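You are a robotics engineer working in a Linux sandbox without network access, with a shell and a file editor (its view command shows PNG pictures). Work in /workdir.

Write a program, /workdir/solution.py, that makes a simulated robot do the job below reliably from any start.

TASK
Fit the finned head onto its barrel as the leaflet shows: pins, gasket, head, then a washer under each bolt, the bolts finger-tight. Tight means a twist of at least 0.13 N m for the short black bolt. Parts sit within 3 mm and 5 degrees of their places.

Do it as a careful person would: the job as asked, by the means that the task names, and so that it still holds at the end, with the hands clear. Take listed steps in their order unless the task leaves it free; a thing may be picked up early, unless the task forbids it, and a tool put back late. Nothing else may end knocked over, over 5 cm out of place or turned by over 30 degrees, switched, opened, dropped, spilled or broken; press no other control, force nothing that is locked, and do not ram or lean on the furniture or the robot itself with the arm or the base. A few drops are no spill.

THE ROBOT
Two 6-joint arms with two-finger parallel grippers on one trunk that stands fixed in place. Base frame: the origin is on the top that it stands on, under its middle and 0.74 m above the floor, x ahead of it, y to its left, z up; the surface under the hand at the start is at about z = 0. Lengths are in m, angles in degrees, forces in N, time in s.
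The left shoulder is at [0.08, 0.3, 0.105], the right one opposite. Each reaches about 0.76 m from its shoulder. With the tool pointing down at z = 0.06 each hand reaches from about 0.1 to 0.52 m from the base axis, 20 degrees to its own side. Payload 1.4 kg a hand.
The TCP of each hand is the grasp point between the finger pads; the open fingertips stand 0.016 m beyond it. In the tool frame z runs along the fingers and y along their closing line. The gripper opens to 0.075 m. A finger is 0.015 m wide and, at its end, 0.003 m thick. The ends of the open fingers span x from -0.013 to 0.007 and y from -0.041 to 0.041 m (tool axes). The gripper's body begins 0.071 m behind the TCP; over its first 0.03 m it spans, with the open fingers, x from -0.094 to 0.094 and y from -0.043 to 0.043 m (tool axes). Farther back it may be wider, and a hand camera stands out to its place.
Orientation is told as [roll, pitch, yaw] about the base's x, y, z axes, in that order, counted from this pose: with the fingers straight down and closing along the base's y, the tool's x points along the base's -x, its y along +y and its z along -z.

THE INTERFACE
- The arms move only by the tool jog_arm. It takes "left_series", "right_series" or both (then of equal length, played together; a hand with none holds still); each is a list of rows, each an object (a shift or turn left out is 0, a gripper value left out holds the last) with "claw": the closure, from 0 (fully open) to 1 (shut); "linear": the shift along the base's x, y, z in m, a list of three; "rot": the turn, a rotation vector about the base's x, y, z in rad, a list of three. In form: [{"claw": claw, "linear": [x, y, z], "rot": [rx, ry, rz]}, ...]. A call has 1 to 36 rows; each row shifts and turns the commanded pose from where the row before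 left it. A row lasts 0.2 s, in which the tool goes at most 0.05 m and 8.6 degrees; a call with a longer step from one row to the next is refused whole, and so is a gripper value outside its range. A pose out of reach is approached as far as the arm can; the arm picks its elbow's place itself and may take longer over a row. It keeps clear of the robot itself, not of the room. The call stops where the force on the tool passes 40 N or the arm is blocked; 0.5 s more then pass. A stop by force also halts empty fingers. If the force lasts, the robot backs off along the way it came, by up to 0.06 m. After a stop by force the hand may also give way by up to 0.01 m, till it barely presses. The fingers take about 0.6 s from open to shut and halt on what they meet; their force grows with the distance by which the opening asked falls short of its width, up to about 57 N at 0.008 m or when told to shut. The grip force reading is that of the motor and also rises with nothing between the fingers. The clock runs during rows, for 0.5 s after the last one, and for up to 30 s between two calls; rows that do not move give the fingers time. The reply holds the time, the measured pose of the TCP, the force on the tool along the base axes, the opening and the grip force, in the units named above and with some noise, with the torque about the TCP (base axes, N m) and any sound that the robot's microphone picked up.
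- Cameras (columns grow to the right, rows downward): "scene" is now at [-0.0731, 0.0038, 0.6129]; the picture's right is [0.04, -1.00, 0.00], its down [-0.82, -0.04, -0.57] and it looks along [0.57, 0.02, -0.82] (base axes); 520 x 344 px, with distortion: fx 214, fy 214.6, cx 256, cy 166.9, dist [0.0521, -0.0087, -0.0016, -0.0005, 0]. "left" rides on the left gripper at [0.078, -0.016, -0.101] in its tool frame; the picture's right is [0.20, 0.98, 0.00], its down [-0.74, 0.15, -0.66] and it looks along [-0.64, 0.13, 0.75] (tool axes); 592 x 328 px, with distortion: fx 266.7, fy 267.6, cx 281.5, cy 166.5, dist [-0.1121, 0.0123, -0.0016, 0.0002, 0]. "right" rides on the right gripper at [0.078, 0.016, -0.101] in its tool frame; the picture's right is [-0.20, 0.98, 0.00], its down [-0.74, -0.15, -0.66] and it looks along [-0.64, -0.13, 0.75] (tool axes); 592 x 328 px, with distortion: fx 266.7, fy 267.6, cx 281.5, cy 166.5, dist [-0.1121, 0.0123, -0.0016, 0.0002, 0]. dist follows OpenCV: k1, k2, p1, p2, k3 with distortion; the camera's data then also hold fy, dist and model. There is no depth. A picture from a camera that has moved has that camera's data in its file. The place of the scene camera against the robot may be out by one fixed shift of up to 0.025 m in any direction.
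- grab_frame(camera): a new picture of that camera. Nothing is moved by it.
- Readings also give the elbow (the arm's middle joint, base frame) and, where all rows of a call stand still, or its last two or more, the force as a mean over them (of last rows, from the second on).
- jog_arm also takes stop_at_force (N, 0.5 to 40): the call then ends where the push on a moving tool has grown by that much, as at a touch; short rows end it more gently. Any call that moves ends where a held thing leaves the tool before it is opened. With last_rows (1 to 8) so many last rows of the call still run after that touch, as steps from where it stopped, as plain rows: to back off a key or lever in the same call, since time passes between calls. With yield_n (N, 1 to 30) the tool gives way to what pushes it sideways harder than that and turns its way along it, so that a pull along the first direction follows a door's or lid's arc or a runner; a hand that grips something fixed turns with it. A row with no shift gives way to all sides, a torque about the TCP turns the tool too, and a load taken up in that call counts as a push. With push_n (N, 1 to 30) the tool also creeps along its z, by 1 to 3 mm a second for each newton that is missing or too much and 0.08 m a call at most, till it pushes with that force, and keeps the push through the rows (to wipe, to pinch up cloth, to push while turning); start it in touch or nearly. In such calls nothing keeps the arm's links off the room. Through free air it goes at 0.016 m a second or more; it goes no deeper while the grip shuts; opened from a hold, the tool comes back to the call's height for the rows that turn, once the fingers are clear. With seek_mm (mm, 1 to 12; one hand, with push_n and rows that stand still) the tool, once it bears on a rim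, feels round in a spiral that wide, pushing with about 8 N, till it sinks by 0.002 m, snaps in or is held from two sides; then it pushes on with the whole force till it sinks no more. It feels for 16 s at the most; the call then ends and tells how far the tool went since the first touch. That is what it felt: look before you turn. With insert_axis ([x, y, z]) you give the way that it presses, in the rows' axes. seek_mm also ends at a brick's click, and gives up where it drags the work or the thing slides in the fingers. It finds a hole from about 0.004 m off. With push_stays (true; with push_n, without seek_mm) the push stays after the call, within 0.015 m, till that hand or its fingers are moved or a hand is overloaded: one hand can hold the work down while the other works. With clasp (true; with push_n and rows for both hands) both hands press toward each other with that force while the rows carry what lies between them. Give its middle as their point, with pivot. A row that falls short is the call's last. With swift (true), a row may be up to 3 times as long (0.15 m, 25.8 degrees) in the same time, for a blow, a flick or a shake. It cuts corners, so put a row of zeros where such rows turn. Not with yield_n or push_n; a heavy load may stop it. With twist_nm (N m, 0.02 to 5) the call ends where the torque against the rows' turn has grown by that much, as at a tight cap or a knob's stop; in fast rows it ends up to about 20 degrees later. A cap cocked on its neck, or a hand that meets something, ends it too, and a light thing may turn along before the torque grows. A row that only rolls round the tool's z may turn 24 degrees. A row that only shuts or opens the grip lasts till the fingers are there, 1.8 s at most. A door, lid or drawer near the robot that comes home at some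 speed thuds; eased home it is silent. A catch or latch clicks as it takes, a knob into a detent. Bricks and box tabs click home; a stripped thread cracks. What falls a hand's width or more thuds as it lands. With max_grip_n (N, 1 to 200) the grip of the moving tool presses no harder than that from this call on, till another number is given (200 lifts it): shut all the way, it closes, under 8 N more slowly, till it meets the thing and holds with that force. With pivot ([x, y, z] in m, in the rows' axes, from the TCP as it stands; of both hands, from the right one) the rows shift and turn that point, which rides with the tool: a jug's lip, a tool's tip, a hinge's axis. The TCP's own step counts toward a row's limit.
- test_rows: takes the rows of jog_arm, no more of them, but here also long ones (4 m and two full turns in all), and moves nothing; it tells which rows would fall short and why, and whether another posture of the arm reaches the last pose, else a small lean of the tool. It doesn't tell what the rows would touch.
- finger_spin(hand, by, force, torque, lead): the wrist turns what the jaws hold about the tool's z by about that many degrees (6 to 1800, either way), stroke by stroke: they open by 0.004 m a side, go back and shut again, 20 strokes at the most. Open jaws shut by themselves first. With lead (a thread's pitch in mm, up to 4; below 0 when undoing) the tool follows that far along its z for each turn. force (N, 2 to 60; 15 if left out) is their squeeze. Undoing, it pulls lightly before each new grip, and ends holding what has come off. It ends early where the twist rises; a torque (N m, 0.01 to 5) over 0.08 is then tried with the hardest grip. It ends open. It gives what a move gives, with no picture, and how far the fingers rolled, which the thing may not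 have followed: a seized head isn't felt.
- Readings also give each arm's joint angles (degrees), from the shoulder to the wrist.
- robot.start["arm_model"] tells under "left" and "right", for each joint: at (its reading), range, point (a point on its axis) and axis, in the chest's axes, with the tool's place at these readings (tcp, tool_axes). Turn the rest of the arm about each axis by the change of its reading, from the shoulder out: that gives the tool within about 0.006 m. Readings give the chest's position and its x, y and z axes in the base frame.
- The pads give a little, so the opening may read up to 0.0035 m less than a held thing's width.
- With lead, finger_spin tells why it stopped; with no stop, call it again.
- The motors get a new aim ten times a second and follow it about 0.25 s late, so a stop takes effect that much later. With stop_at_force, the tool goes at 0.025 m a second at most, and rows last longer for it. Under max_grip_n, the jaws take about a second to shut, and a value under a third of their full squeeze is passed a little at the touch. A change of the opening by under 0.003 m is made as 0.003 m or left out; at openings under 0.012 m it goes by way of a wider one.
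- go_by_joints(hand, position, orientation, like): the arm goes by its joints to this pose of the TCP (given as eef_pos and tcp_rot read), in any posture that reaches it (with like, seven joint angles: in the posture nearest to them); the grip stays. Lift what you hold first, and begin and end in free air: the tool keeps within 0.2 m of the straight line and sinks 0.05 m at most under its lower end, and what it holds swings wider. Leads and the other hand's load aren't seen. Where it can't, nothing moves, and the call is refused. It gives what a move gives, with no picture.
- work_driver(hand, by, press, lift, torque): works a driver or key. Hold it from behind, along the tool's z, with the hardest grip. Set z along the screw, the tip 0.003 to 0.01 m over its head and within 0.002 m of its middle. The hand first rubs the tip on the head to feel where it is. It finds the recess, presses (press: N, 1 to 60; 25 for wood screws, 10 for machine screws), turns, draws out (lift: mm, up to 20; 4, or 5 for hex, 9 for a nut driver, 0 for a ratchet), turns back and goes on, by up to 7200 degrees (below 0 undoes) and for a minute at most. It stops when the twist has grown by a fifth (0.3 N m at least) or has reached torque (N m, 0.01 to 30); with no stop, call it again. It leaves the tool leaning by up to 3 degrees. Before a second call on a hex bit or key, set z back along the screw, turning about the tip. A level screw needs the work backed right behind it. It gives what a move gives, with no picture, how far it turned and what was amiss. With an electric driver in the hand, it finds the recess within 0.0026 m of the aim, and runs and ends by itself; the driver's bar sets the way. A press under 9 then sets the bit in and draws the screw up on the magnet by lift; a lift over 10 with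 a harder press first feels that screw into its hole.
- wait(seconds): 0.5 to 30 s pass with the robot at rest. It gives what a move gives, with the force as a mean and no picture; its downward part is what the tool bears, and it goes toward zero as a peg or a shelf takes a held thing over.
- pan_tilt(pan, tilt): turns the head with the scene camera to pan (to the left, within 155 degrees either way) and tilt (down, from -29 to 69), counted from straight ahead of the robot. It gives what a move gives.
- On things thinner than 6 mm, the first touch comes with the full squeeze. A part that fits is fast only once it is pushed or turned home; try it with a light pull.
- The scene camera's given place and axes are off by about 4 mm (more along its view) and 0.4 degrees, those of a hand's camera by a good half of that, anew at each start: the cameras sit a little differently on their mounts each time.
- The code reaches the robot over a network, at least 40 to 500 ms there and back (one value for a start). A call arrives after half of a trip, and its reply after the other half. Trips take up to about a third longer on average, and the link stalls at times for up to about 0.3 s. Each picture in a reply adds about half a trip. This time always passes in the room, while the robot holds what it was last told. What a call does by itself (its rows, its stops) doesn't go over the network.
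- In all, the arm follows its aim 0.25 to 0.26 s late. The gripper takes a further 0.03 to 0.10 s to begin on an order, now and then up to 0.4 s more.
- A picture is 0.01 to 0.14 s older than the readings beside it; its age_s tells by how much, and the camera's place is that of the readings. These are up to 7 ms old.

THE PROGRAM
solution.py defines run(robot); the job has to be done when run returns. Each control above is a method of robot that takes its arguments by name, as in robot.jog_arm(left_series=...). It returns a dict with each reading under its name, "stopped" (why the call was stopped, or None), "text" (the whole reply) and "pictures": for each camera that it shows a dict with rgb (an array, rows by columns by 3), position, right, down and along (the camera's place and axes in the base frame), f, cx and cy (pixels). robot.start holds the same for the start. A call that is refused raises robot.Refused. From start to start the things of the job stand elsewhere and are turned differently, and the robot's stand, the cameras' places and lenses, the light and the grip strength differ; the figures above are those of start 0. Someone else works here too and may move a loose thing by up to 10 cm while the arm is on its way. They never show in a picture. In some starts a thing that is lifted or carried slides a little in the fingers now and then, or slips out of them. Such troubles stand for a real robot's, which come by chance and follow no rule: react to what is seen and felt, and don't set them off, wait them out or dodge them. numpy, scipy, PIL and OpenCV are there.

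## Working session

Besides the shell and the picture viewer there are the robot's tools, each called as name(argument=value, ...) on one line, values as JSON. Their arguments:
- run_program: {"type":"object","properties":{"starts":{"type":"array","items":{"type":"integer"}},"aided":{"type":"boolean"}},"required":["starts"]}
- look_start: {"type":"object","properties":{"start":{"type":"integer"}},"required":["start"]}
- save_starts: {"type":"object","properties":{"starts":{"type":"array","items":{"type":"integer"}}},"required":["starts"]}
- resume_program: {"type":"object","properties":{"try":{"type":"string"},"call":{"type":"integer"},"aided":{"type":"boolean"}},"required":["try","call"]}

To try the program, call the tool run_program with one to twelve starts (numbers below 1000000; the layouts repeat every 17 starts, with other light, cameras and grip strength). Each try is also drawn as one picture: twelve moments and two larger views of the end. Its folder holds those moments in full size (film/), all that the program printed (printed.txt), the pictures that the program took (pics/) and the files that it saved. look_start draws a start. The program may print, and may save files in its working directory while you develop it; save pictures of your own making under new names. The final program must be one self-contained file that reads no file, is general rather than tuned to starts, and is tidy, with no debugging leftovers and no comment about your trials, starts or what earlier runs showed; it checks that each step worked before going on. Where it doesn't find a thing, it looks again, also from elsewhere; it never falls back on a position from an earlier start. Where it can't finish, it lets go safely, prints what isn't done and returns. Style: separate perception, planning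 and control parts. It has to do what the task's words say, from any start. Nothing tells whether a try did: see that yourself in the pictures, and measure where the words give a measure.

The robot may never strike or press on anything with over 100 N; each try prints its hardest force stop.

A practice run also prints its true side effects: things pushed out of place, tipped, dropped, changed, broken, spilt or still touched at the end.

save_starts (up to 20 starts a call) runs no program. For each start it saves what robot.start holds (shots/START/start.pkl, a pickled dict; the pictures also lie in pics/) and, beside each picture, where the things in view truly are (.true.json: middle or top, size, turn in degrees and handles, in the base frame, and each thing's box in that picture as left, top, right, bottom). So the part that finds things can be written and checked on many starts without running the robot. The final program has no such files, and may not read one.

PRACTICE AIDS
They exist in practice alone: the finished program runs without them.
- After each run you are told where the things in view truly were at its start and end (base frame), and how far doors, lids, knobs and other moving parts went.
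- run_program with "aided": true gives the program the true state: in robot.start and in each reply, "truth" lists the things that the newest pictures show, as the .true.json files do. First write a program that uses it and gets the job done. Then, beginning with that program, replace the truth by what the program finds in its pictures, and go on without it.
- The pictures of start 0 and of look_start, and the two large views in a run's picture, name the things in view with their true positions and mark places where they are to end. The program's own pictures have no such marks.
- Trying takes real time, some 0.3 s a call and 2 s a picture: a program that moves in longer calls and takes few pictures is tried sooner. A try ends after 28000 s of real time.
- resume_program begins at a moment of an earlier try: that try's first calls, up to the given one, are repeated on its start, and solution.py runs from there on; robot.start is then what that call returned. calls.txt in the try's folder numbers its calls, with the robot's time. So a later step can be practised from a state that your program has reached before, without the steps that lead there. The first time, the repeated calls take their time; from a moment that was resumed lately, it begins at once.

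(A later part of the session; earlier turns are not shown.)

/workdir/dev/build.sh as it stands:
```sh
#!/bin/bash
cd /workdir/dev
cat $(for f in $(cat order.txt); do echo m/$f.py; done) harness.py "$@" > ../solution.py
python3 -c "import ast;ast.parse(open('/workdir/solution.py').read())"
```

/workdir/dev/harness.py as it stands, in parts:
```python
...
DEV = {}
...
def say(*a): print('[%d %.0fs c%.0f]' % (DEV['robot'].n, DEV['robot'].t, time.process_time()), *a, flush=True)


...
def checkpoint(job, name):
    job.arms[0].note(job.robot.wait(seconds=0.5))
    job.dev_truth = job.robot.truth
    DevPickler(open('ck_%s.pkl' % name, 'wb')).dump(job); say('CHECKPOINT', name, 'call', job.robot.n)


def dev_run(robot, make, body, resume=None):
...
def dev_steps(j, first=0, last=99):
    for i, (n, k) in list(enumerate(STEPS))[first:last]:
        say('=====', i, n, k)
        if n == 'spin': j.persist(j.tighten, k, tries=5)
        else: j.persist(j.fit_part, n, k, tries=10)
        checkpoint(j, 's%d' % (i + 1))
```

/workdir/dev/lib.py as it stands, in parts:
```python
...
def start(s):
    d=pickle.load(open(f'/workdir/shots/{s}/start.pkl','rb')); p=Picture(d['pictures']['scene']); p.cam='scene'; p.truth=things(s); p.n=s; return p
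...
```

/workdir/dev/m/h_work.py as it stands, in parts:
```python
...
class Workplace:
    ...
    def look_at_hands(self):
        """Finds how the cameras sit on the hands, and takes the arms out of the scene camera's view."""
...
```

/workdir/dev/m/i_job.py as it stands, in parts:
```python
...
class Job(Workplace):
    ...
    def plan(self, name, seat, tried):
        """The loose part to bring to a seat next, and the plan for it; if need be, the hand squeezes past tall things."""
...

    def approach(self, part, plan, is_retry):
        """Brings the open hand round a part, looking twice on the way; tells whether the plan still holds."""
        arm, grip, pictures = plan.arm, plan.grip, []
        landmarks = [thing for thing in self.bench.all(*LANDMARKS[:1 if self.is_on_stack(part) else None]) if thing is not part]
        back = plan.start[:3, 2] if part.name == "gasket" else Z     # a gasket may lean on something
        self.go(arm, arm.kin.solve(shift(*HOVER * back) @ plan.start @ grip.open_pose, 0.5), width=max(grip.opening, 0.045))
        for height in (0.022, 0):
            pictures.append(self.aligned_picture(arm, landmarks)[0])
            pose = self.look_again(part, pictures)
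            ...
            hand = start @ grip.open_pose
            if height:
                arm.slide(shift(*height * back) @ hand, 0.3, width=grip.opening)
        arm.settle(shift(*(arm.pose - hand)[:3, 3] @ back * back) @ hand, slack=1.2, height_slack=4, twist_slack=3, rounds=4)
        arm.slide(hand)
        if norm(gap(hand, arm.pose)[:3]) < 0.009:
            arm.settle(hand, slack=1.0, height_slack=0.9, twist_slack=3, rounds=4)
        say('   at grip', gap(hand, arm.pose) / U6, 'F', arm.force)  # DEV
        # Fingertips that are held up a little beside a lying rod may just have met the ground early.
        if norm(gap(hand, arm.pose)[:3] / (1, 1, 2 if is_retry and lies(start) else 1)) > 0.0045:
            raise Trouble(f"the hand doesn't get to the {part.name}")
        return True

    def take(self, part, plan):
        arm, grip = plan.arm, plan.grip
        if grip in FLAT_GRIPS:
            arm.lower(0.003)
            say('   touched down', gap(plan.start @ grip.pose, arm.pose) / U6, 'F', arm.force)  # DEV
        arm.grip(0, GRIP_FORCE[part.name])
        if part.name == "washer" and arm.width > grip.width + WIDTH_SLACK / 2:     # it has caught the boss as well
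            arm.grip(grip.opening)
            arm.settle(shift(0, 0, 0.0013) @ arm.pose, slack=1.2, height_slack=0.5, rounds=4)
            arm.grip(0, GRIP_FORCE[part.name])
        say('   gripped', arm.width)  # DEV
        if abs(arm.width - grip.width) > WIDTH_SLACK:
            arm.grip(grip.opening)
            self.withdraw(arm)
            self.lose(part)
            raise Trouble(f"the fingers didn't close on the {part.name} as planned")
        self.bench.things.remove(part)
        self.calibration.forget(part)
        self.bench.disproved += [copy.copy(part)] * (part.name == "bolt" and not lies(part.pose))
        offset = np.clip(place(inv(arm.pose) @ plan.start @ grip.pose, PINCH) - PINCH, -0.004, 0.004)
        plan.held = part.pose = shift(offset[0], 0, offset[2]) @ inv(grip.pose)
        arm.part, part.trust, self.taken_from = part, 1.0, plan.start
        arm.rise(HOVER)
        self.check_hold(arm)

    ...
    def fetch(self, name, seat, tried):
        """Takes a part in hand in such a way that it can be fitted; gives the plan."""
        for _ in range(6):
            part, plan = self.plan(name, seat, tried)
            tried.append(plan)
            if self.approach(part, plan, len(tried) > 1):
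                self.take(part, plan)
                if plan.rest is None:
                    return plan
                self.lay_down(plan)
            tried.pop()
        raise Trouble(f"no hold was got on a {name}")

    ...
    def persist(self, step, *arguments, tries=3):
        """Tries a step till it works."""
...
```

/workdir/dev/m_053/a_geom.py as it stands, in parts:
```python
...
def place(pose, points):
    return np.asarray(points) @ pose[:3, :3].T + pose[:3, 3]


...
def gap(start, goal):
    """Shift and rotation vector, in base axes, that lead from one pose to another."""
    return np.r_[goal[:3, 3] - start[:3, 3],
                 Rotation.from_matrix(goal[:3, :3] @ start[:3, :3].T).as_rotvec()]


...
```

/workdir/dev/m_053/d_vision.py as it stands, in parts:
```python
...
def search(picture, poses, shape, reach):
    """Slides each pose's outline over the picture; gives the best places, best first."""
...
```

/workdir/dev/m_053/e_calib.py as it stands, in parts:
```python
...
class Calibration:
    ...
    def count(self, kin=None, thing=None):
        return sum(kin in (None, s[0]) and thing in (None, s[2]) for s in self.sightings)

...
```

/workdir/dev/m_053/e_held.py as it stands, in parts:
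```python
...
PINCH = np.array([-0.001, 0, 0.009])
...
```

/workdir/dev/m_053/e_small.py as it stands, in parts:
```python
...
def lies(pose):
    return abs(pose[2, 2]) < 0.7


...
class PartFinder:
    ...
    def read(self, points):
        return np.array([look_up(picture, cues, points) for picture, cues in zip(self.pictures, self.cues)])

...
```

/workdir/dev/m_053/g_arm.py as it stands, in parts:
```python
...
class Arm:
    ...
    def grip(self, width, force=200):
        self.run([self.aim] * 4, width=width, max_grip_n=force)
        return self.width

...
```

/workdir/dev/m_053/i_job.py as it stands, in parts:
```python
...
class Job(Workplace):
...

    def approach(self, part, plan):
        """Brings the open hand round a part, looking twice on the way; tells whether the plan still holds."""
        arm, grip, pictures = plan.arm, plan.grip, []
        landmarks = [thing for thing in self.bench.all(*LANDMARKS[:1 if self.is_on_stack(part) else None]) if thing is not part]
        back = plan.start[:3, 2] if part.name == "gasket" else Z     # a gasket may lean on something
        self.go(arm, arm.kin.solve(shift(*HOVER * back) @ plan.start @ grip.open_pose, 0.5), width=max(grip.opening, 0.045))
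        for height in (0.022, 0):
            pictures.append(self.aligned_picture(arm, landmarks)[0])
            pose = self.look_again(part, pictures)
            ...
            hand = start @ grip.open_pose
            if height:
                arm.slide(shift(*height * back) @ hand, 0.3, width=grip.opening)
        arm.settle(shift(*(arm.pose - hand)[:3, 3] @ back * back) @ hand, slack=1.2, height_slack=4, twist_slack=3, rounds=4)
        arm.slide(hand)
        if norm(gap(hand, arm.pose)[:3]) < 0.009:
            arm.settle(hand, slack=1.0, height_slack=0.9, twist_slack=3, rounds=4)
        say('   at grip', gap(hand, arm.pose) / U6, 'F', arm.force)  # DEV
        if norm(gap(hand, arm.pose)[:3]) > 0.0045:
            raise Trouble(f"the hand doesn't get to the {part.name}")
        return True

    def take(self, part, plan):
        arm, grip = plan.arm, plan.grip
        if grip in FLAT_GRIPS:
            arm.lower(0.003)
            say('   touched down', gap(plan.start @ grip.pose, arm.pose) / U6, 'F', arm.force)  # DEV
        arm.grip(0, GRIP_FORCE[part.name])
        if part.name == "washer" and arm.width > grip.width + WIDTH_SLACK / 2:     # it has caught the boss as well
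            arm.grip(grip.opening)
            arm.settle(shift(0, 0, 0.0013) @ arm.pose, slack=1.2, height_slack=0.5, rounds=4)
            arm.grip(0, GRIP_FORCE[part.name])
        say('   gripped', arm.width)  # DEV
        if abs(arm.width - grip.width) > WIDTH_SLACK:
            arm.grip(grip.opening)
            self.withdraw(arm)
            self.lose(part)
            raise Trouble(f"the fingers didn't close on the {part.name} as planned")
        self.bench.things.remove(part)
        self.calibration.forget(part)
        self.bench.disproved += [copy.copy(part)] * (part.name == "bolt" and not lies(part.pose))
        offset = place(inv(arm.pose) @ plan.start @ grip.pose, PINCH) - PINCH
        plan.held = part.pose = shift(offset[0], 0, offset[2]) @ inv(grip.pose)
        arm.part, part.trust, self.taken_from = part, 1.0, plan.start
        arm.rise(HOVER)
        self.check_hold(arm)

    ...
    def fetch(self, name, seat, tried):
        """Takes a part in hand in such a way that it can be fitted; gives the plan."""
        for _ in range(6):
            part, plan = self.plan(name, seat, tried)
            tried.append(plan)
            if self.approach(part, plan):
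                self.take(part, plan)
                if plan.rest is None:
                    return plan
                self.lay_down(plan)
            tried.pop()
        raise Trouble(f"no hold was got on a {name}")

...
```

resume_program(try="054_start168", call=128, aided=true)

```text
start 168: the program ran to its end; ended at 367 s after 33 calls; force stops 0; side effects: none; picture: runs/057_start168/film.png
truly, at the start (base frame, m): finned cylinder barrel middle [0.333, -0.034, 0.045], turned -74.0 degrees; locating pin middle [0.309, 0.157, 0.02], turned 109.0 degrees; locating pin middle [0.249, 0.13, 0.02], turned -28.0 degrees; copper head gasket middle [0.305, 0.237, 0.023], turned -87.0 degrees; finned cylinder head middle [0.231, -0.237, 0.036], turned -54.0 degrees; thick washer middle [0.263, -0.347, 0.018], turned -90.0 degrees; thick washer middle [0.263, -0.397, 0.018], turned -90.0 degrees; thick washer middle [0.323, -0.347, 0.018], turned -90.0 degrees; thick washer middle [0.323, -0.397, 0.018], turned -90.0 degrees; short black bolt middle [0.393, -0.216, 0.037], turned -90.0 degrees; short black bolt middle [0.347, -0.213, 0.016], turned -99.0 degrees; short black bolt middle [0.341, -0.294, 0.016], turned -176.0 degrees; short black bolt middle [0.328, -0.249, 0.016], turned 104.0 degrees; bolt board middle [0.318, -0.291, 0.019], turned -90.0 degrees; gasket board middle [0.306, 0.202, 0.011], turned -87.0 degrees; leaflet middle [0.568, -0.066, 0.133], turned -92.0 degrees
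truly, at the end (base frame, m): finned cylinder barrel middle [0.333, -0.034, 0.045], turned -74.0 degrees; locating pin middle [0.314, 0.005, 0.09], turned -121.0 degrees; locating pin middle [0.337, -0.077, 0.09], turned -53.0 degrees; copper head gasket middle [0.305, 0.237, 0.023], turned -87.0 degrees; finned cylinder head middle [0.231, -0.237, 0.036], turned -54.0 degrees; thick washer middle [0.263, -0.347, 0.018], turned -90.0 degrees; thick washer middle [0.263, -0.397, 0.018], turned -90.0 degrees; thick washer middle [0.323, -0.347, 0.018], turned -90.0 degrees; thick washer middle [0.323, -0.397, 0.018], turned -90.0 degrees; short black bolt middle [0.393, -0.216, 0.037], turned -90.0 degrees; short black bolt middle [0.347, -0.213, 0.016], turned -99.0 degrees; short black bolt middle [0.341, -0.294, 0.016], turned -176.0 degrees; short black bolt middle [0.328, -0.249, 0.016], turned 104.0 degrees; gasket board middle [0.306, 0.202, 0.011], turned -87.0 degrees; leaflet middle [0.568, -0.066, 0.133], turned -92.0 degrees; bolt board middle [0.318, -0.291, 0.019], turned -90.0 degrees
```

```bash
cd /workdir/dev; cut -c1-180 ../runs/057_start168/out.txt | head -60; cp final_053.py ../solution.py
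```

```text
[81 0s c0] ===== 1 pin 1
[81 0s c1] PLAN pin left cost 2.3  at [338.34 379.34   5.  ] tilt -38 -> 52
[84 306s c1]    confirm 0.70 [-1.38  0.6  -0.08] {vs true [-0.4  0.6 -0.3] tilt 90}
[86 309s c2]    confirm 0.75 [-0.07 -0.07  0.05] {vs true [-0.5  0.6 -0.3] tilt 90}
[91 318s c2]    hindered [ 0.    1.28  0.   -1.07  0.74  0.    0.17 -0.56  0.    2.15  0.   -0.15] F [-1.7  0.   4.9]
[91 318s c2]    at grip [-0.12 -0.63  3.84 -0.41  0.18 -0.69] F [-1.7  0.   4.9]
[92 319s c2]    gripped 0.0086
[96 329s c3]    view merit 3.41 sight [ 0.18  0.15 -0.21]
[100 340s c4]    measure pin score 0.68 shown 0.48 [-0.4   0.65  0.14  0.23 -0.51  0.08] {vs true [-0.8  0.3  0.8] tilt 179}
[105 346s c4]    miss [ 0.18 -0.28 -0.09 -0.24 -0.04  0.74] {vs true [-0.7  0.4  0.6] tilt 179}
[106 350s c4]    lowered to 9.0 F [-5.3  6.7  7. ] [-0.04  0.48] 0.0086
   [stop] 107 jog_arm stopped in row 4 (left hand): it sank and bears again, or is held from two sides; the commanded pose is now the measured one
[107 359s c4]    sought to -0.0 [-0.31  0.72] 0.0086
[113 365s c4]    inspect pin score 0.51 shown 1.00 [ 0.88 -0.53  0.07  0.02  0.02  0.  ] {vs true [ 0.3 -0.4  0.1] tilt 180}
[113 365s c4]    darkness 0.33
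[114 367s c4] CHECKPOINT s2 call 114
[114 367s c4] end; real 68 s
```

```bash
cd /workdir/runs; python3 - <<'E'
import glob,re,numpy as np,collections
R=collections.defaultdict(list)
for f in sorted(glob.glob('04[6-9]_*/out.txt')+glob.glob('05*/out.txt')):
    P=None
    for l in open(f):
        m=re.search(r'PLAN (\w+) (\w+) cost ([\d.]+) (detour)? ?at \[(.*)\] tilt (-?\d+) -> (-?\d+)',l)
        if m: P=(m[1],np.array(m[5].split(),float),int(m[6]),int(m[7]),bool(m[4]))
        m=re.search(r'at grip \[(.*?)\] F \[(.*)\]',l)
        if m and P and (P[0]=='pin' and P[1][2]<15 or P[0]=='bolt' and P[1][2]<22):
            g=np.array(m[1].split(),float); F=np.array(m[2].split(),float)
            R[P[0],int(np.round(P[2]/10)*10),P[4]].append((g[2],F[2]))
for k in sorted(R):
    a=np.array(R[k]); print(k,len(a),'gap pct',np.percentile(a[:,0],(10,50,75,90,100)).round(1),'F',np.percentile(a[:,1],(10,50,90)).round(1))
E
```

```text
('bolt', -40, False) 62 gap pct [-0.2  0.6  1.5  3.1  4.8] F [-0.9  0.4  6.8]
('bolt', -30, False) 81 gap pct [0.  0.7 1.  1.9 4.2] F [-0.6  0.3  3. ]
('bolt', -20, False) 45 gap pct [-0.7  0.4  1.   3.2 22.5] F [-0.9  0.1  5.9]
('bolt', -20, True) 4 gap pct [-0.1  0.4  0.5  0.6  0.6] F [0.  0.4 0.7]
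('bolt', -10, True) 50 gap pct [-0.6  0.1  0.5  0.7  4.9] F [-0.8 -0.1  0.7]
('bolt', 0, True) 18 gap pct [-0.8  0.3  1.6 23.1 23.7] F [-0.4  0.  13.6]
('bolt', 10, True) 52 gap pct [-0.8  0.1  0.5  0.8  2.4] F [-0.9 -0.2  0.8]
('bolt', 20, True) 4 gap pct [-0.7 -0.2  0.3  0.6  0.7] F [-0.1  0.   0.1]
('bolt', 30, True) 11 gap pct [-0.7  0.2  0.5  0.7  1.2] F [-0.5 -0.2  1.1]
('bolt', 40, False) 5 gap pct [-0.5  0.3  0.4  0.7  0.9] F [-0.6 -0.2  0.3]
('bolt', 40, True) 2 gap pct [ 2.2  9.8 14.6 17.5 19.4] F [ 2.   8.  14.1]
('pin', -40, False) 8 gap pct [1.2 3.6 4.1 5.  5. ] F [1.4 4.1 6.2]
('pin', -30, False) 8 gap pct [ 0.9  5.  12.5 23.2 23.3] F [ 0.3  6.2 11.6]
('pin', -10, True) 4 gap pct [0.9 2.  2.1 2.4 2.5] F [0.1 2.3 3.2]
('pin', 0, False) 6 gap pct [-0.3  0.6  0.9  1.2  1.5] F [-1.2 -0.2  0.1]
('pin', 0, True) 2 gap pct [-0.2  0.1  0.3  0.4  0.4] F [0.2 0.2 0.3]
('pin', 20, False) 40 gap pct [-0.7 -0.   0.5  0.7  0.9] F [-0.8 -0.2  0.5]
('pin', 30, False) 5 gap pct [-0.3 -0.2 -0.2  0.5  0.9] F [-0.6 -0.1  0.3]
('pin', 30, True) 2 gap pct [-0.6 -0.   0.3  0.5  0.7] F [0.2 0.2 0.2]
('pin', 40, False) 10 gap pct [-0.   0.6  0.8  1.2  1.7] F [-0.5 -0.1  2.3]
('pin', 40, True) 1 gap pct [-0.8 -0.8 -0.8 -0.8 -0.8] F [-0.4 -0.4 -0.4]
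```

```bash
cd /workdir/dev; cat > /tmp/e.py <<'E'
def rep(f,b,a):
    p='/workdir/dev/m/%s.py'%f; s=open(p).read(); assert s.count(a)==1,(f,a,s.count(a)); open(p,'w').write(s.replace(a,b))
rep('i_job','def approach(self, part, plan):','def approach(self, part, plan, is_retry):')
rep('i_job','''        if norm(gap(hand, arm.pose)[:3]) > 0.0045:
            raise''','''        # Fingertips that are held up a little beside a lying rod may just have met the ground early.
        if norm(gap(hand, arm.pose)[:3] / (1, 1, 2 if is_retry and lies(start) else 1)) > 0.0045:
            raise''')
rep('i_job','if self.approach(part, plan):','if self.approach(part, plan, len(tried) > 1):')
rep('i_job','offset = place(inv(arm.pose) @ plan.start @ grip.pose, PINCH) - PINCH','offset = np.clip(place(inv(arm.pose) @ plan.start @ grip.pose, PINCH) - PINCH, -0.004, 0.004)')
E
python3 /tmp/e.py; diff -r m_053 m; cat > x21.py <<'E'


def body(j):
    DEV['max_calls'] = 700
    seed = int(j.robot.start['left_eef_pos'][2] * 1e4 + j.robot.start['right_eef_pos'][2] * 1e8)
    DEV['rng'] = np.random.default_rng(seed)
    DEV['allow'] = 12; DEV['p'] = 0.9; DEV['from'] = 0.15
    try:
        j.look_at_hands(); j.persist(j.survey)
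        checkpoint(j, 's0')
        DEV['drops'] = ['gasket', 'gasket', 'head']
        dev_steps(j, 0, 4)
    except (Trouble, Failure) as e: say('GAVE UP', e)
    j.persist(j.clear_hands)


def run(robot): dev_run(robot, Job, body)
E
./build.sh x21.py
```

```text
diff -r m_053/b_parts.py m/b_parts.py
259c259,260
<         return middle @ inv(fit.pose) if fit.score > 0.55 else None
---
>         is_far = norm((middle - fit.pose)[:3, 3]) > 0.009
>         return middle @ inv(fit.pose) if fit.score > (0.68 if is_far else 0.55) else None
diff -r m_053/f_grip.py m/f_grip.py
89c89
< DETOUR_GRIPS = {"head": GRIPS["head"], "gasket": [],
---
> DETOUR_GRIPS = {"head": GRIPS["head"], "gasket": GRIPS["gasket"],
176,177c176,177
<     def rests(self, start, other_arm):
<         """Groups of poses in which a part may be laid down: a large one turned where it is, a small one on a free spot."""
---
>     def rests(self, start, home, other_arm):
>         """Groups of poses to lay a part down in: a plate where it lies level or lay at first, a small part on a free spot."""
179,183c179,184
<             near = [block for block in self.blocks if block.top > start[2, 3] + 0.001]
<             for rest in (start @ turn(2, yaw) for yaw in (90, -90, 60, -60, 120, -120, 30, -30, 150, -150)):
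<                 body = skin(Thing(self.name, rest).blocks()[0].corners(), 0.01)
<                 if min(block.distance(body).min() for block in near) > 0.003:
<                     yield [rest]
---
>             for level in [start, home] if angle_between(start[:3, 2], Z) < 3 else [home]:
>                 near = [block for block in self.blocks if block.top > level[2, 3] + 0.001]
>                 for rest in (level @ turn(2, yaw) for yaw in (0, 90, -90, 60, -60, 120, -120, 30, -30, 150, -150, 180)):
>                     body = skin(Thing(self.name, rest).blocks()[0].corners(), 0.01)
>                     if min(block.distance(body).min() for block in near) > 0.003:
>                         yield [rest]
204c205
<     def detour(self, start, onward_planner, limit):
---
>     def detour(self, start, home, onward_planner, limit):
208c209
<         for rests in self.rests(start, onward_planner.arm) if takings else []:
---
>         for rests in self.rests(start, home, onward_planner.arm) if takings else []:
diff -r m_053/h_work.py m/h_work.py
19c19
<         self.last_seen, self.doubts_barrel = {}, False
---
>         self.homes, self.last_seen, self.doubts_barrel = {}, {}, False
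353a354
>         self.homes = {name: self.bench[name].pose for name in BORNE.values()}
diff -r m_053/i_job.py m/i_job.py
33c33
<         searches += [(part, functools.partial(planner.detour, part.pose, onward))
---
>         searches += [(part, functools.partial(planner.detour, part.pose, self.homes.get(part.name), onward))
```

run_program(starts=[172,173,174,175,176,177,178,179,180,181,182,183], aided=true)

```text
start 172: the program ran to its end; ended at 1002 s after 384 calls; force stops 0; side effects: none; picture: runs/058_start172/film.png
truly, at the start (base frame, m): finned cylinder barrel middle [0.347, 0.069, 0.045], turned -68.0 degrees; locating pin middle [0.412, 0.352, 0.02], turned -3.0 degrees; locating pin middle [0.342, 0.435, 0.012], turned -156.0 degrees; copper head gasket middle [0.319, 0.339, 0.023], turned -90.0 degrees; finned cylinder head middle [0.258, -0.133, 0.036], turned 36.0 degrees; thick washer middle [0.263, -0.247, 0.018], turned -90.0 degrees; thick washer middle [0.263, -0.297, 0.018], turned -90.0 degrees; thick washer middle [0.323, -0.247, 0.018], turned -90.0 degrees; thick washer middle [0.323, -0.297, 0.018], turned -90.0 degrees; short black bolt middle [0.363, -0.205, 0.016], turned 120.0 degrees; short black bolt middle [0.355, -0.115, 0.016], turned -179.0 degrees; short black bolt middle [0.392, -0.354, 0.008], turned -113.0 degrees; short black bolt middle [0.37, -0.269, 0.016], turned 36.0 degrees; gasket board middle [0.318, 0.304, 0.011], turned -90.0 degrees; bolt board middle [0.318, -0.191, 0.019], turned -90.0 degrees; leaflet middle [0.58, -0.022, 0.133], turned -90.0 degrees
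truly, at the end (base frame, m): finned cylinder barrel middle [0.347, 0.069, 0.045], turned -68.0 degrees; locating pin middle [0.324, 0.106, 0.09], turned -40.0 degrees; locating pin middle [0.356, 0.026, 0.09], turned 137.0 degrees; copper head gasket middle [0.337, 0.065, 0.091], turned -68.0 degrees; finned cylinder head middle [0.348, -0.115, 0.036], turned 25.0 degrees; thick washer middle [0.263, -0.247, 0.018], turned -90.0 degrees; thick washer middle [0.263, -0.297, 0.018], turned -90.0 degrees; thick washer middle [0.323, -0.247, 0.018], turned -90.0 degrees; thick washer middle [0.323, -0.297, 0.018], turned -90.0 degrees; short black bolt middle [0.367, -0.207, 0.016], turned 2.0 degrees; short black bolt middle [0.392, -0.354, 0.008], turned -113.0 degrees; short black bolt middle [0.37, -0.269, 0.016], turned 36.0 degrees; gasket board middle [0.318, 0.304, 0.011], turned -90.0 degrees; white wiping cloth middle [0.254, -0.623, 0.018], its own corners [[0.295, -0.707, 0.001], [0.218, -0.67, 0.001], [0.207, -0.623, 0.001], [0.29, -0.493, 0.001]], 30% lying open; bolt board middle [0.318, -0.191, 0.019], turned -90.0 degrees; orange wiping cloth middle [0.015, -0.596, 0.015], its own corners [[-0.029, -0.717, 0.01], [0.009, -0.639, 0.001], [0.08, -0.493, 0.001], [0.11, -0.615, 0.001]], 32% lying open

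start 173: the program ran to its end; ended at 966 s after 353 calls; force stops 0; side effects: none; picture: runs/058_start173/film.png
truly, at the start (base frame, m): finned cylinder barrel middle [0.218, 0.115, 0.045], turned 164.0 degrees; locating pin middle [0.334, 0.435, 0.02], turned -13.0 degrees; locating pin middle [0.349, 0.483, 0.012], turned 41.0 degrees; copper head gasket middle [0.255, 0.375, 0.023], turned -83.0 degrees; finned cylinder head middle [0.216, -0.082, 0.036], turned -2.0 degrees; thick washer middle [0.213, -0.197, 0.018], turned -90.0 degrees; thick washer middle [0.213, -0.247, 0.018], turned -90.0 degrees; thick washer middle [0.273, -0.197, 0.018], turned -90.0 degrees; thick washer middle [0.273, -0.247, 0.018], turned -90.0 degrees; short black bolt middle [0.363, -0.039, 0.016], turned 115.0 degrees; short black bolt middle [0.306, -0.189, 0.02], turned 65.0 degrees; short black bolt middle [0.303, -0.096, 0.016], turned 50.0 degrees; short black bolt middle [0.343, -0.261, 0.016], turned 153.0 degrees; gasket board middle [0.258, 0.34, 0.011], turned -83.0 degrees; bolt board middle [0.268, -0.141, 0.019], turned -90.0 degrees; leaflet middle [0.511, 0.01, 0.133], turned -88.0 degrees
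truly, at the end (base frame, m): finned cylinder barrel middle [0.218, 0.115, 0.045], turned 164.0 degrees; locating pin middle [0.179, 0.134, 0.09], turned -96.0 degrees; locating pin middle [0.262, 0.111, 0.09], turned -34.0 degrees; copper head gasket middle [0.221, 0.125, 0.091], turned 164.0 degrees; finned cylinder head middle [0.112, -0.035, 0.029], turned 116.0 degrees; thick washer middle [0.213, -0.197, 0.018], turned -90.0 degrees; thick washer middle [0.213, -0.247, 0.018], turned -90.0 degrees; thick washer middle [0.273, -0.197, 0.018], turned -90.0 degrees; thick washer middle [0.273, -0.247, 0.018], turned -90.0 degrees; short black bolt middle [0.362, -0.039, 0.016], turned 164.0 degrees; short black bolt middle [0.305, -0.189, 0.02], turned 114.0 degrees; short black bolt middle [0.302, -0.095, 0.016], turned 92.0 degrees; short black bolt middle [0.343, -0.262, 0.016], turned -167.0 degrees; gasket board middle [0.258, 0.34, 0.011], turned -83.0 degrees; white wiping cloth middle [0.204, -0.573, 0.018], its own corners [[0.245, -0.657, 0.001], [0.168, -0.62, 0.001], [0.157, -0.573, 0.001], [0.24, -0.443, 0.001]], 30% lying open; bolt board middle [0.268, -0.141, 0.019], turned -90.0 degrees

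start 174: the program ran to its end; ended at 555 s after 266 calls; force stops 0; side effects: none; picture: runs/058_start174/film.png
truly, at the start (base frame, m): finned cylinder barrel middle [0.34, 0.033, 0.045], turned -178.0 degrees; locating pin middle [0.385, 0.194, 0.013], turned -76.0 degrees; locating pin middle [0.391, 0.311, 0.02], turned -80.0 degrees; copper head gasket middle [0.296, 0.286, 0.023], turned -76.0 degrees; finned cylinder head middle [0.264, -0.157, 0.036], turned 32.0 degrees; thick washer middle [0.26, -0.277, 0.018], turned -91.0 degrees; thick washer middle [0.259, -0.327, 0.018], turned -91.0 degrees; thick washer middle [0.32, -0.278, 0.018], turned -91.0 degrees; thick washer middle [0.319, -0.328, 0.018], turned -91.0 degrees; short black bolt middle [0.392, -0.148, 0.037], turned -91.0 degrees; short black bolt middle [0.365, -0.323, 0.016], turned 105.0 degrees; short black bolt middle [0.286, -0.388, 0.008], turned -32.0 degrees; short black bolt middle [0.363, -0.241, 0.016], turned 80.0 degrees; bolt board middle [0.316, -0.222, 0.019], turned -91.0 degrees; gasket board middle [0.304, 0.252, 0.011], turned -76.0 degrees; leaflet middle [0.569, -0.024, 0.133], turned -94.0 degrees
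truly, at the end (base frame, m): finned cylinder barrel middle [0.34, 0.033, 0.045], turned -178.0 degrees; copper head gasket middle [0.34, 0.044, 0.091], turned 2.0 degrees; finned cylinder head middle [0.341, 0.033, 0.12], turned -178.0 degrees; thick washer middle [0.26, -0.277, 0.018], turned -91.0 degrees; thick washer middle [0.259, -0.327, 0.018], turned -91.0 degrees; thick washer middle [0.32, -0.278, 0.018], turned -91.0 degrees; thick washer middle [0.319, -0.328, 0.018], turned -91.0 degrees; short black bolt middle [0.392, -0.148, 0.037], turned -91.0 degrees; short black bolt middle [0.364, -0.323, 0.016], turned 154.0 degrees; short black bolt middle [0.286, -0.388, 0.008], turned -32.0 degrees; short black bolt middle [0.362, -0.241, 0.016], turned 121.0 degrees; gasket board middle [0.304, 0.252, 0.011], turned -76.0 degrees; bolt board middle [0.316, -0.222, 0.019], turned -91.0 degrees; white wiping cloth middle [0.254, -0.673, 0.018], its own corners [[0.295, -0.757, 0.001], [0.218, -0.72, 0.001], [0.207, -0.673, 0.001], [0.29, -0.543, 0.001]], 30% lying open

start 175: the program ran to its end; ended at 668 s after 323 calls; force stops 0; side effects: none; picture: runs/058_start175/film.png
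truly, at the start (base frame, m): finned cylinder barrel middle [0.316, 0.07, 0.045], turned -106.0 degrees; locating pin middle [0.434, 0.343, 0.02], turned 176.0 degrees; copper head gasket middle [0.331, 0.375, 0.023], turned -82.0 degrees; finned cylinder head middle [0.313, -0.145, 0.036], turned -94.0 degrees; thick washer middle [0.313, -0.247, 0.018], turned -90.0 degrees; thick washer middle [0.313, -0.297, 0.018], turned -90.0 degrees; thick washer middle [0.373, -0.247, 0.018], turned -90.0 degrees; thick washer middle [0.373, -0.297, 0.018], turned -90.0 degrees; short black bolt middle [0.413, -0.096, 0.016], turned 60.0 degrees; short black bolt middle [0.443, -0.166, 0.037], turned -90.0 degrees; short black bolt middle [0.443, -0.216, 0.037], turned -90.0 degrees; short black bolt middle [0.428, -0.326, 0.013], turned -49.0 degrees; gasket board middle [0.335, 0.34, 0.011], turned -82.0 degrees; bolt board middle [0.368, -0.191, 0.019], turned -90.0 degrees; leaflet middle [0.629, 0.031, 0.133], turned -90.0 degrees; white wiping cloth middle [0.304, -0.623, 0.018], its own corners [[0.345, -0.707, 0.001], [0.268, -0.67, 0.001], [0.257, -0.623, 0.001], [0.34, -0.493, 0.001]], 30% lying open
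truly, at the end (base frame, m): finned cylinder barrel middle [0.316, 0.07, 0.045], turned -106.0 degrees; copper head gasket middle [0.306, 0.072, 0.091], turned -106.0 degrees; finned cylinder head middle [0.317, 0.069, 0.12], turned -106.0 degrees; thick washer middle [0.313, -0.247, 0.018], turned -90.0 degrees; thick washer middle [0.313, -0.297, 0.018], turned -90.0 degrees; thick washer middle [0.373, -0.247, 0.018], turned -90.0 degrees; thick washer middle [0.373, -0.297, 0.018], turned -90.0 degrees; short black bolt middle [0.413, -0.096, 0.016], turned 60.0 degrees; short black bolt middle [0.443, -0.166, 0.037], turned -90.0 degrees; short black bolt middle [0.443, -0.216, 0.037], turned -90.0 degrees; short black bolt middle [0.427, -0.326, 0.013], turned -50.0 degrees; gasket board middle [0.335, 0.341, 0.011], turned -82.0 degrees; white wiping cloth middle [0.304, -0.623, 0.018], its own corners [[0.345, -0.707, 0.001], [0.268, -0.67, 0.001], [0.257, -0.623, 0.001], [0.34, -0.493, 0.001]], 30% lying open; bolt board middle [0.368, -0.191, 0.019], turned -90.0 degrees; orange wiping cloth middle [0.065, -0.596, 0.015], its own corners [[0.021, -0.717, 0.01], [0.059, -0.639, 0.001], [0.13, -0.493, 0.001], [0.16, -0.615, 0.001]], 32% lying open

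start 176: the program ran to its end; ended at 595 s after 274 calls; force stops 0; side effects: none; picture: runs/058_start176/film.png
truly, at the start (base frame, m): finned cylinder barrel middle [0.358, 0.019, 0.045], turned -90.0 degrees; locating pin middle [0.378, 0.196, 0.02], turned 69.0 degrees; copper head gasket middle [0.367, 0.279, 0.023], turned -81.0 degrees; finned cylinder head middle [0.277, -0.178, 0.036], turned 123.0 degrees; thick washer middle [0.313, -0.297, 0.018], turned -90.0 degrees; thick washer middle [0.313, -0.347, 0.018], turned -90.0 degrees; thick washer middle [0.373, -0.297, 0.018], turned -90.0 degrees; thick washer middle [0.373, -0.347, 0.018], turned -90.0 degrees; short black bolt middle [0.443, -0.166, 0.037], turned -90.0 degrees; short black bolt middle [0.443, -0.216, 0.037], turned -90.0 degrees; short black bolt middle [0.431, -0.366, 0.016], turned -52.0 degrees; short black bolt middle [0.419, -0.3, 0.016], turned 3.0 degrees; gasket board middle [0.371, 0.244, 0.011], turned -81.0 degrees; bolt board middle [0.368, -0.241, 0.019], turned -90.0 degrees; leaflet middle [0.625, -0.025, 0.133], turned -91.0 degrees; white wiping cloth middle [0.304, -0.673, 0.018], its own corners [[0.345, -0.757, 0.001], [0.268, -0.72, 0.001], [0.257, -0.673, 0.001], [0.34, -0.543, 0.001]], 30% lying open
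truly, at the end (base frame, m): finned cylinder barrel middle [0.358, 0.019, 0.045], turned -90.0 degrees; copper head gasket middle [0.347, 0.019, 0.091], turned -90.0 degrees; finned cylinder head middle [0.359, 0.019, 0.12], turned -90.0 degrees; thick washer middle [0.313, -0.297, 0.018], turned -90.0 degrees; thick washer middle [0.313, -0.347, 0.018], turned -90.0 degrees; thick washer middle [0.373, -0.297, 0.018], turned -90.0 degrees; thick washer middle [0.373, -0.347, 0.018], turned -90.0 degrees; short black bolt middle [0.443, -0.166, 0.037], turned -90.0 degrees; short black bolt middle [0.443, -0.216, 0.037], turned -90.0 degrees; short black bolt middle [0.431, -0.366, 0.016], turned -52.0 degrees; short black bolt middle [0.419, -0.3, 0.016], turned 3.0 degrees; gasket board middle [0.371, 0.244, 0.011], turned -81.0 degrees; bolt board middle [0.368, -0.241, 0.019], turned -90.0 degrees; white wiping cloth middle [0.304, -0.673, 0.018], its own corners [[0.345, -0.757, 0.001], [0.268, -0.72, 0.001], [0.257, -0.673, 0.001], [0.34, -0.543, 0.001]], 30% lying open; orange wiping cloth middle [0.065, -0.646, 0.015], its own corners [[0.021, -0.767, 0.01], [0.059, -0.689, 0.001], [0.13, -0.543, 0.001], [0.16, -0.665, 0.001]], 32% lying open

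start 177: the program ran to its end; ended at 1103 s after 422 calls; force stops 0; side effects: none; picture: runs/058_start177/film.png
truly, at the start (base frame, m): finned cylinder barrel middle [0.277, 0.073, 0.045], turned 18.0 degrees; locating pin middle [0.185, 0.234, 0.02], turned 34.0 degrees; locating pin middle [0.328, 0.415, 0.012], turned -12.0 degrees; copper head gasket middle [0.269, 0.339, 0.023], turned -90.0 degrees; finned cylinder head middle [0.187, -0.126, 0.036], turned 117.0 degrees; thick washer middle [0.213, -0.247, 0.018], turned -90.0 degrees; thick washer middle [0.213, -0.297, 0.018], turned -90.0 degrees; thick washer middle [0.273, -0.247, 0.018], turned -90.0 degrees; thick washer middle [0.273, -0.297, 0.018], turned -90.0 degrees; short black bolt middle [0.308, -0.094, 0.016], turned 76.0 degrees; short black bolt middle [0.404, -0.102, 0.008], turned 161.0 degrees; short black bolt middle [0.343, -0.216, 0.037], turned -90.0 degrees; short black bolt middle [0.264, -0.346, 0.008], turned -44.0 degrees; gasket board middle [0.268, 0.304, 0.011], turned -90.0 degrees; bolt board middle [0.268, -0.191, 0.019], turned -90.0 degrees; leaflet middle [0.521, 0.027, 0.133], turned -87.0 degrees
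truly, at the end (base frame, m): finned cylinder barrel middle [0.277, 0.073, 0.045], turned 18.0 degrees; copper head gasket middle [0.303, 0.059, 0.091], turned 12.0 degrees; finned cylinder head middle [0.277, 0.072, 0.12], turned 18.0 degrees; thick washer middle [0.213, -0.247, 0.018], turned -90.0 degrees; thick washer middle [0.213, -0.297, 0.018], turned -90.0 degrees; thick washer middle [0.273, -0.247, 0.018], turned -90.0 degrees; thick washer middle [0.273, -0.297, 0.018], turned -90.0 degrees; short black bolt middle [0.308, -0.094, 0.016], turned 76.0 degrees; short black bolt middle [0.404, -0.102, 0.008], turned 161.0 degrees; short black bolt middle [0.343, -0.216, 0.037], turned -90.0 degrees; short black bolt middle [0.264, -0.346, 0.008], turned -44.0 degrees; gasket board middle [0.268, 0.304, 0.011], turned -90.0 degrees; bolt board middle [0.268, -0.191, 0.019], turned -90.0 degrees; white wiping cloth middle [0.204, -0.623, 0.018], its own corners [[0.245, -0.707, 0.001], [0.168, -0.67, 0.001], [0.157, -0.623, 0.001], [0.24, -0.493, 0.001]], 30% lying open

start 178: the program ran to its end; ended at 956 s after 382 calls; force stops 0; side effects: none; picture: runs/058_start178/film.png
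truly, at the start (base frame, m): finned cylinder barrel middle [0.243, 0.057, 0.045], turned 97.0 degrees; locating pin middle [0.177, 0.336, 0.02], turned 102.0 degrees; locating pin middle [0.35, 0.293, 0.02], turned 136.0 degrees; copper head gasket middle [0.272, 0.341, 0.023], turned -95.0 degrees; finned cylinder head middle [0.223, -0.151, 0.036], turned -162.0 degrees; thick washer middle [0.213, -0.247, 0.018], turned -90.0 degrees; thick washer middle [0.213, -0.297, 0.018], turned -90.0 degrees; thick washer middle [0.273, -0.247, 0.018], turned -90.0 degrees; thick washer middle [0.273, -0.297, 0.018], turned -90.0 degrees; short black bolt middle [0.343, -0.116, 0.037], turned -90.0 degrees; short black bolt middle [0.343, -0.166, 0.037], turned -90.0 degrees; short black bolt middle [0.249, -0.343, 0.013], turned -104.0 degrees; short black bolt middle [0.341, -0.31, 0.016], turned -179.0 degrees; gasket board middle [0.268, 0.306, 0.011], turned -95.0 degrees; bolt board middle [0.268, -0.191, 0.019], turned -90.0 degrees; leaflet middle [0.533, 0.106, 0.133], turned -91.0 degrees
truly, at the end (base frame, m): finned cylinder barrel middle [0.243, 0.057, 0.045], turned 97.0 degrees; locating pin middle [0.257, 0.015, 0.09], turned 77.0 degrees; locating pin middle [0.246, 0.101, 0.09], turned 85.0 degrees; copper head gasket middle [0.254, 0.059, 0.091], turned 97.0 degrees; finned cylinder head middle [0.276, -0.1, 0.036], turned -78.0 degrees; thick washer middle [0.213, -0.247, 0.018], turned -90.0 degrees; thick washer middle [0.213, -0.297, 0.018], turned -90.0 degrees; thick washer middle [0.273, -0.247, 0.018], turned -90.0 degrees; thick washer middle [0.273, -0.297, 0.018], turned -90.0 degrees; short black bolt middle [0.343, -0.116, 0.037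], turned -90.0 degrees; short black bolt middle [0.343, -0.166, 0.037], turned -90.0 degrees; short black bolt middle [0.249, -0.343, 0.013], turned -105.0 degrees; short black bolt middle [0.341, -0.311, 0.016], turned -130.0 degrees; gasket board middle [0.268, 0.306, 0.011], turned -95.0 degrees; white wiping cloth middle [0.204, -0.623, 0.018], its own corners [[0.245, -0.707, 0.001], [0.168, -0.67, 0.001], [0.157, -0.623, 0.001], [0.24, -0.493, 0.001]], 30% lying open; bolt board middle [0.268, -0.191, 0.019], turned -90.0 degrees

start 179: the program ran to its end; ended at 665 s after 307 calls; force stops 0; side effects: none; picture: runs/058_start179/film.png
truly, at the start (base frame, m): finned cylinder barrel middle [0.289, 0.075, 0.045], turned 112.0 degrees; locating pin middle [0.347, 0.345, 0.02], turned 155.0 degrees; copper head gasket middle [0.26, 0.382, 0.023], turned -89.0 degrees; finned cylinder head middle [0.248, -0.136, 0.036], turned -90.0 degrees; thick washer middle [0.213, -0.247, 0.018], turned -90.0 degrees; thick washer middle [0.213, -0.297, 0.018], turned -90.0 degrees; thick washer middle [0.273, -0.247, 0.018], turned -90.0 degrees; thick washer middle [0.273, -0.297, 0.018], turned -90.0 degrees; short black bolt middle [0.343, -0.116, 0.037], turned -90.0 degrees; short black bolt middle [0.34, -0.34, 0.008], turned -117.0 degrees; short black bolt middle [0.343, -0.216, 0.037], turned -90.0 degrees; short black bolt middle [0.322, -0.297, 0.016], turned -141.0 degrees; gasket board middle [0.259, 0.347, 0.011], turned -89.0 degrees; bolt board middle [0.268, -0.191, 0.019], turned -90.0 degrees; leaflet middle [0.511, 0.012, 0.133], turned -87.0 degrees; white wiping cloth middle [0.204, -0.623, 0.018], its own corners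 [[0.245, -0.707, 0.001], [0.168, -0.67, 0.001], [0.157, -0.623, 0.001], [0.24, -0.493, 0.001]], 30% lying open
truly, at the end (base frame, m): finned cylinder barrel middle [0.289, 0.075, 0.045], turned 112.0 degrees; copper head gasket middle [0.299, 0.08, 0.091], turned 112.0 degrees; finned cylinder head middle [0.29, 0.075, 0.12], turned 112.0 degrees; thick washer middle [0.213, -0.247, 0.018], turned -90.0 degrees; thick washer middle [0.213, -0.297, 0.018], turned -90.0 degrees; thick washer middle [0.273, -0.247, 0.018], turned -90.0 degrees; thick washer middle [0.273, -0.297, 0.018], turned -90.0 degrees; short black bolt middle [0.343, -0.116, 0.037], turned -90.0 degrees; short black bolt middle [0.34, -0.34, 0.008], turned -117.0 degrees; short black bolt middle [0.343, -0.216, 0.037], turned -90.0 degrees; short black bolt middle [0.322, -0.297, 0.016], turned -141.0 degrees; gasket board middle [0.259, 0.347, 0.011], turned -89.0 degrees; white wiping cloth middle [0.204, -0.623, 0.018], its own corners [[0.245, -0.707, 0.001], [0.168, -0.67, 0.001], [0.157, -0.623, 0.001], [0.24, -0.493, 0.001]], 30% lying open; bolt board middle [0.268, -0.191, 0.019], turned -90.0 degrees

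start 180: the program ran to its end; ended at 740 s after 335 calls; force stops 0; side effects: none; picture: runs/058_start180/film.png
truly, at the start (base frame, m): finned cylinder barrel middle [0.308, 0.069, 0.045], turned -90.0 degrees; copper head gasket middle [0.317, 0.382, 0.023], turned -80.0 degrees; finned cylinder head middle [0.231, -0.118, 0.036], turned -66.0 degrees; thick washer middle [0.263, -0.244, 0.018], turned -88.0 degrees; thick washer middle [0.264, -0.294, 0.018], turned -88.0 degrees; thick washer middle [0.322, -0.242, 0.018], turned -88.0 degrees; thick washer middle [0.324, -0.292, 0.018], turned -88.0 degrees; short black bolt middle [0.387, -0.32, 0.013], turned -144.0 degrees; short black bolt middle [0.39, -0.159, 0.037], turned -88.0 degrees; short black bolt middle [0.33, -0.141, 0.016], turned 160.0 degrees; short black bolt middle [0.28, -0.347, 0.008], turned -68.0 degrees; gasket board middle [0.322, 0.348, 0.011], turned -80.0 degrees; bolt board middle [0.316, -0.187, 0.019], turned -88.0 degrees; leaflet middle [0.542, -0.002, 0.133], turned -89.0 degrees; white wiping cloth middle [0.254, -0.623, 0.018], its own corners [[0.295, -0.707, 0.001], [0.218, -0.67, 0.001], [0.207, -0.623, 0.001], [0.29, -0.493, 0.001]], 30% lying open
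truly, at the end (base frame, m): finned cylinder barrel middle [0.308, 0.069, 0.045], turned -90.0 degrees; locating pin middle [0.3, 0.026, 0.09], turned -18.0 degrees; copper head gasket middle [0.297, 0.07, 0.091], turned -90.0 degrees; finned cylinder head middle [0.347, -0.092, 0.037], turned 128.0 degrees; thick washer middle [0.263, -0.244, 0.018], turned -89.0 degrees; thick washer middle [0.264, -0.294, 0.018], turned -89.0 degrees; thick washer middle [0.323, -0.242, 0.018], turned -88.0 degrees; thick washer middle [0.324, -0.292, 0.018], turned -88.0 degrees; short black bolt middle [0.387, -0.32, 0.013], turned -144.0 degrees; short black bolt middle [0.39, -0.159, 0.037], turned -88.0 degrees; short black bolt middle [0.332, -0.142, 0.016], turned 167.0 degrees; short black bolt middle [0.28, -0.347, 0.008], turned -68.0 degrees; gasket board middle [0.322, 0.348, 0.011], turned -80.0 degrees; white wiping cloth middle [0.254, -0.623, 0.018], its own corners [[0.295, -0.707, 0.001], [0.218, -0.67, 0.001], [0.207, -0.623, 0.001], [0.29, -0.493, 0.001]], 30% lying open; bolt board middle [0.316, -0.187, 0.019], turned -88.0 degrees; orange wiping cloth middle [0.015, -0.596, 0.015], its own corners [[-0.029, -0.717, 0.01], [0.009, -0.639, 0.001], [0.08, -0.493, 0.001], [0.11, -0.615, 0.001]], 32% lying open

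start 181: the program ran to its end; ended at 481 s after 221 calls; force stops 0; side effects: none; picture: runs/058_start181/film.png
truly, at the start (base frame, m): finned cylinder barrel middle [0.293, 0.021, 0.045], turned 158.0 degrees; locating pin middle [0.274, 0.367, 0.012], turned 4.0 degrees; locating pin middle [0.381, 0.377, 0.012], turned -3.0 degrees; copper head gasket middle [0.309, 0.279, 0.023], turned -89.0 degrees; finned cylinder head middle [0.232, -0.185, 0.036], turned -114.0 degrees; thick washer middle [0.263, -0.297, 0.018], turned -90.0 degrees; thick washer middle [0.263, -0.347, 0.018], turned -90.0 degrees; thick washer middle [0.323, -0.297, 0.018], turned -90.0 degrees; thick washer middle [0.323, -0.347, 0.018], turned -90.0 degrees; short black bolt middle [0.393, -0.166, 0.037], turned -90.0 degrees; short black bolt middle [0.314, -0.401, 0.008], turned -4.0 degrees; short black bolt middle [0.337, -0.205, 0.016], turned 7.0 degrees; short black bolt middle [0.395, -0.349, 0.016], turned -169.0 degrees; bolt board middle [0.318, -0.241, 0.019], turned -90.0 degrees; gasket board middle [0.308, 0.244, 0.011], turned -89.0 degrees; leaflet middle [0.551, -0.054, 0.133], turned -93.0 degrees
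truly, at the end (base frame, m): finned cylinder barrel middle [0.293, 0.021, 0.045], turned 158.0 degrees; copper head gasket middle [0.297, 0.031, 0.091], turned -22.0 degrees; finned cylinder head middle [0.292, 0.02, 0.12], turned 158.0 degrees; thick washer middle [0.263, -0.297, 0.018], turned -90.0 degrees; thick washer middle [0.263, -0.347, 0.018], turned -90.0 degrees; thick washer middle [0.323, -0.297, 0.018], turned -90.0 degrees; thick washer middle [0.323, -0.347, 0.018], turned -90.0 degrees; short black bolt middle [0.393, -0.166, 0.037], turned -90.0 degrees; short black bolt middle [0.314, -0.401, 0.008], turned -4.0 degrees; short black bolt middle [0.337, -0.206, 0.016], turned -34.0 degrees; short black bolt middle [0.395, -0.348, 0.016], turned 155.0 degrees; bolt board middle [0.318, -0.241, 0.019], turned -90.0 degrees; gasket board middle [0.308, 0.244, 0.011], turned -90.0 degrees; white wiping cloth middle [0.254, -0.673, 0.018], its own corners [[0.295, -0.757, 0.001], [0.218, -0.72, 0.001], [0.207, -0.673, 0.001], [0.29, -0.543, 0.001]], 30% lying open

start 182: the program ran to its end; ended at 943 s after 432 calls; force stops 0; side effects: none; picture: runs/058_start182/film.png
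truly, at the start (base frame, m): finned cylinder barrel middle [0.358, 0.036, 0.045], turned -83.0 degrees; locating pin middle [0.272, 0.261, 0.02], turned 72.0 degrees; locating pin middle [0.449, 0.263, 0.02], turned -91.0 degrees; copper head gasket middle [0.367, 0.292, 0.023], turned -88.0 degrees; finned cylinder head middle [0.301, -0.145, 0.036], turned -100.0 degrees; thick washer middle [0.313, -0.297, 0.018], turned -90.0 degrees; thick washer middle [0.313, -0.347, 0.018], turned -90.0 degrees; thick washer middle [0.373, -0.297, 0.018], turned -90.0 degrees; thick washer middle [0.373, -0.347, 0.018], turned -90.0 degrees; short black bolt middle [0.41, -0.2, 0.016], turned -56.0 degrees; short black bolt middle [0.447, -0.458, 0.008], turned 153.0 degrees; short black bolt middle [0.323, -0.243, 0.016], turned 154.0 degrees; short black bolt middle [0.35, -0.385, 0.012], turned -97.0 degrees; gasket board middle [0.367, 0.257, 0.011], turned -88.0 degrees; bolt board middle [0.368, -0.241, 0.019], turned -90.0 degrees; leaflet middle [0.597, 0.001, 0.133], turned -91.0 degrees
truly, at the end (base frame, m): finned cylinder barrel middle [0.358, 0.036, 0.045], turned -83.0 degrees; locating pin middle [0.356, -0.008, 0.09], turned 40.0 degrees; locating pin middle [0.345, 0.078, 0.09], turned -121.0 degrees; copper head gasket middle [0.348, 0.035, 0.091], turned -83.0 degrees; finned cylinder head middle [0.455, -0.036, 0.059], turned -127.0 degrees; thick washer middle [0.313, -0.297, 0.018], turned -90.0 degrees; thick washer middle [0.313, -0.347, 0.018], turned -90.0 degrees; thick washer middle [0.373, -0.297, 0.018], turned -90.0 degrees; thick washer middle [0.373, -0.347, 0.018], turned -90.0 degrees; short black bolt middle [0.41, -0.2, 0.016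], turned -56.0 degrees; short black bolt middle [0.447, -0.458, 0.008], turned 153.0 degrees; short black bolt middle [0.323, -0.243, 0.016], turned 154.0 degrees; short black bolt middle [0.35, -0.385, 0.012], turned -97.0 degrees; gasket board middle [0.367, 0.256, 0.011], turned -88.0 degrees; bolt board middle [0.368, -0.241, 0.019], turned -90.0 degrees; white wiping cloth middle [0.304, -0.673, 0.018], its own corners [[0.345, -0.757, 0.001], [0.268, -0.72, 0.001], [0.257, -0.673, 0.001], [0.34, -0.543, 0.001]], 30% lying open

start 183: the program ran to its end; ended at 507 s after 252 calls; force stops 0; side effects: none; picture: runs/058_start183/film.png
truly, at the start (base frame, m): finned cylinder barrel middle [0.318, 0.015, 0.045], turned 3.0 degrees; locating pin middle [0.298, 0.217, 0.02], turned 74.0 degrees; locating pin middle [0.445, 0.209, 0.02], turned 65.0 degrees; copper head gasket middle [0.365, 0.309, 0.023], turned -82.0 degrees; finned cylinder head middle [0.274, -0.164, 0.036], turned -133.0 degrees; thick washer middle [0.313, -0.297, 0.018], turned -90.0 degrees; thick washer middle [0.313, -0.347, 0.018], turned -90.0 degrees; thick washer middle [0.373, -0.297, 0.018], turned -90.0 degrees; thick washer middle [0.373, -0.347, 0.018], turned -90.0 degrees; short black bolt middle [0.422, -0.131, 0.016], turned -86.0 degrees; short black bolt middle [0.391, -0.217, 0.016], turned 145.0 degrees; short black bolt middle [0.466, -0.132, 0.014], turned 7.0 degrees; short black bolt middle [0.423, -0.33, 0.016], turned 43.0 degrees; gasket board middle [0.369, 0.275, 0.011], turned -82.0 degrees; bolt board middle [0.368, -0.241, 0.019], turned -90.0 degrees; leaflet middle [0.617, 0.036, 0.133], turned -90.0 degrees
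truly, at the end (base frame, m): finned cylinder barrel middle [0.318, 0.015, 0.045], turned 3.0 degrees; locating pin middle [0.361, 0.009, 0.09], turned 46.0 degrees; locating pin middle [0.276, 0.005, 0.09], turned 17.0 degrees; copper head gasket middle [0.319, 0.004, 0.091], turned 3.0 degrees; finned cylinder head middle [0.318, 0.015, 0.12], turned 3.0 degrees; thick washer middle [0.313, -0.297, 0.018], turned -90.0 degrees; thick washer middle [0.313, -0.347, 0.018], turned -90.0 degrees; thick washer middle [0.373, -0.297, 0.018], turned -90.0 degrees; thick washer middle [0.373, -0.347, 0.018], turned -90.0 degrees; short black bolt middle [0.422, -0.131, 0.016], turned -87.0 degrees; short black bolt middle [0.391, -0.217, 0.016], turned 145.0 degrees; short black bolt middle [0.466, -0.132, 0.014], turned 7.0 degrees; short black bolt middle [0.423, -0.33, 0.016], turned 43.0 degrees; gasket board middle [0.369, 0.275, 0.011], turned -82.0 degrees; bolt board middle [0.368, -0.241, 0.019], turned -90.0 degrees; white wiping cloth middle [0.304, -0.673, 0.018], its own corners [[0.345, -0.757, 0.001], [0.268, -0.72, 0.001], [0.257, -0.673, 0.001], [0.34, -0.543, 0.001]], 30% lying open
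```

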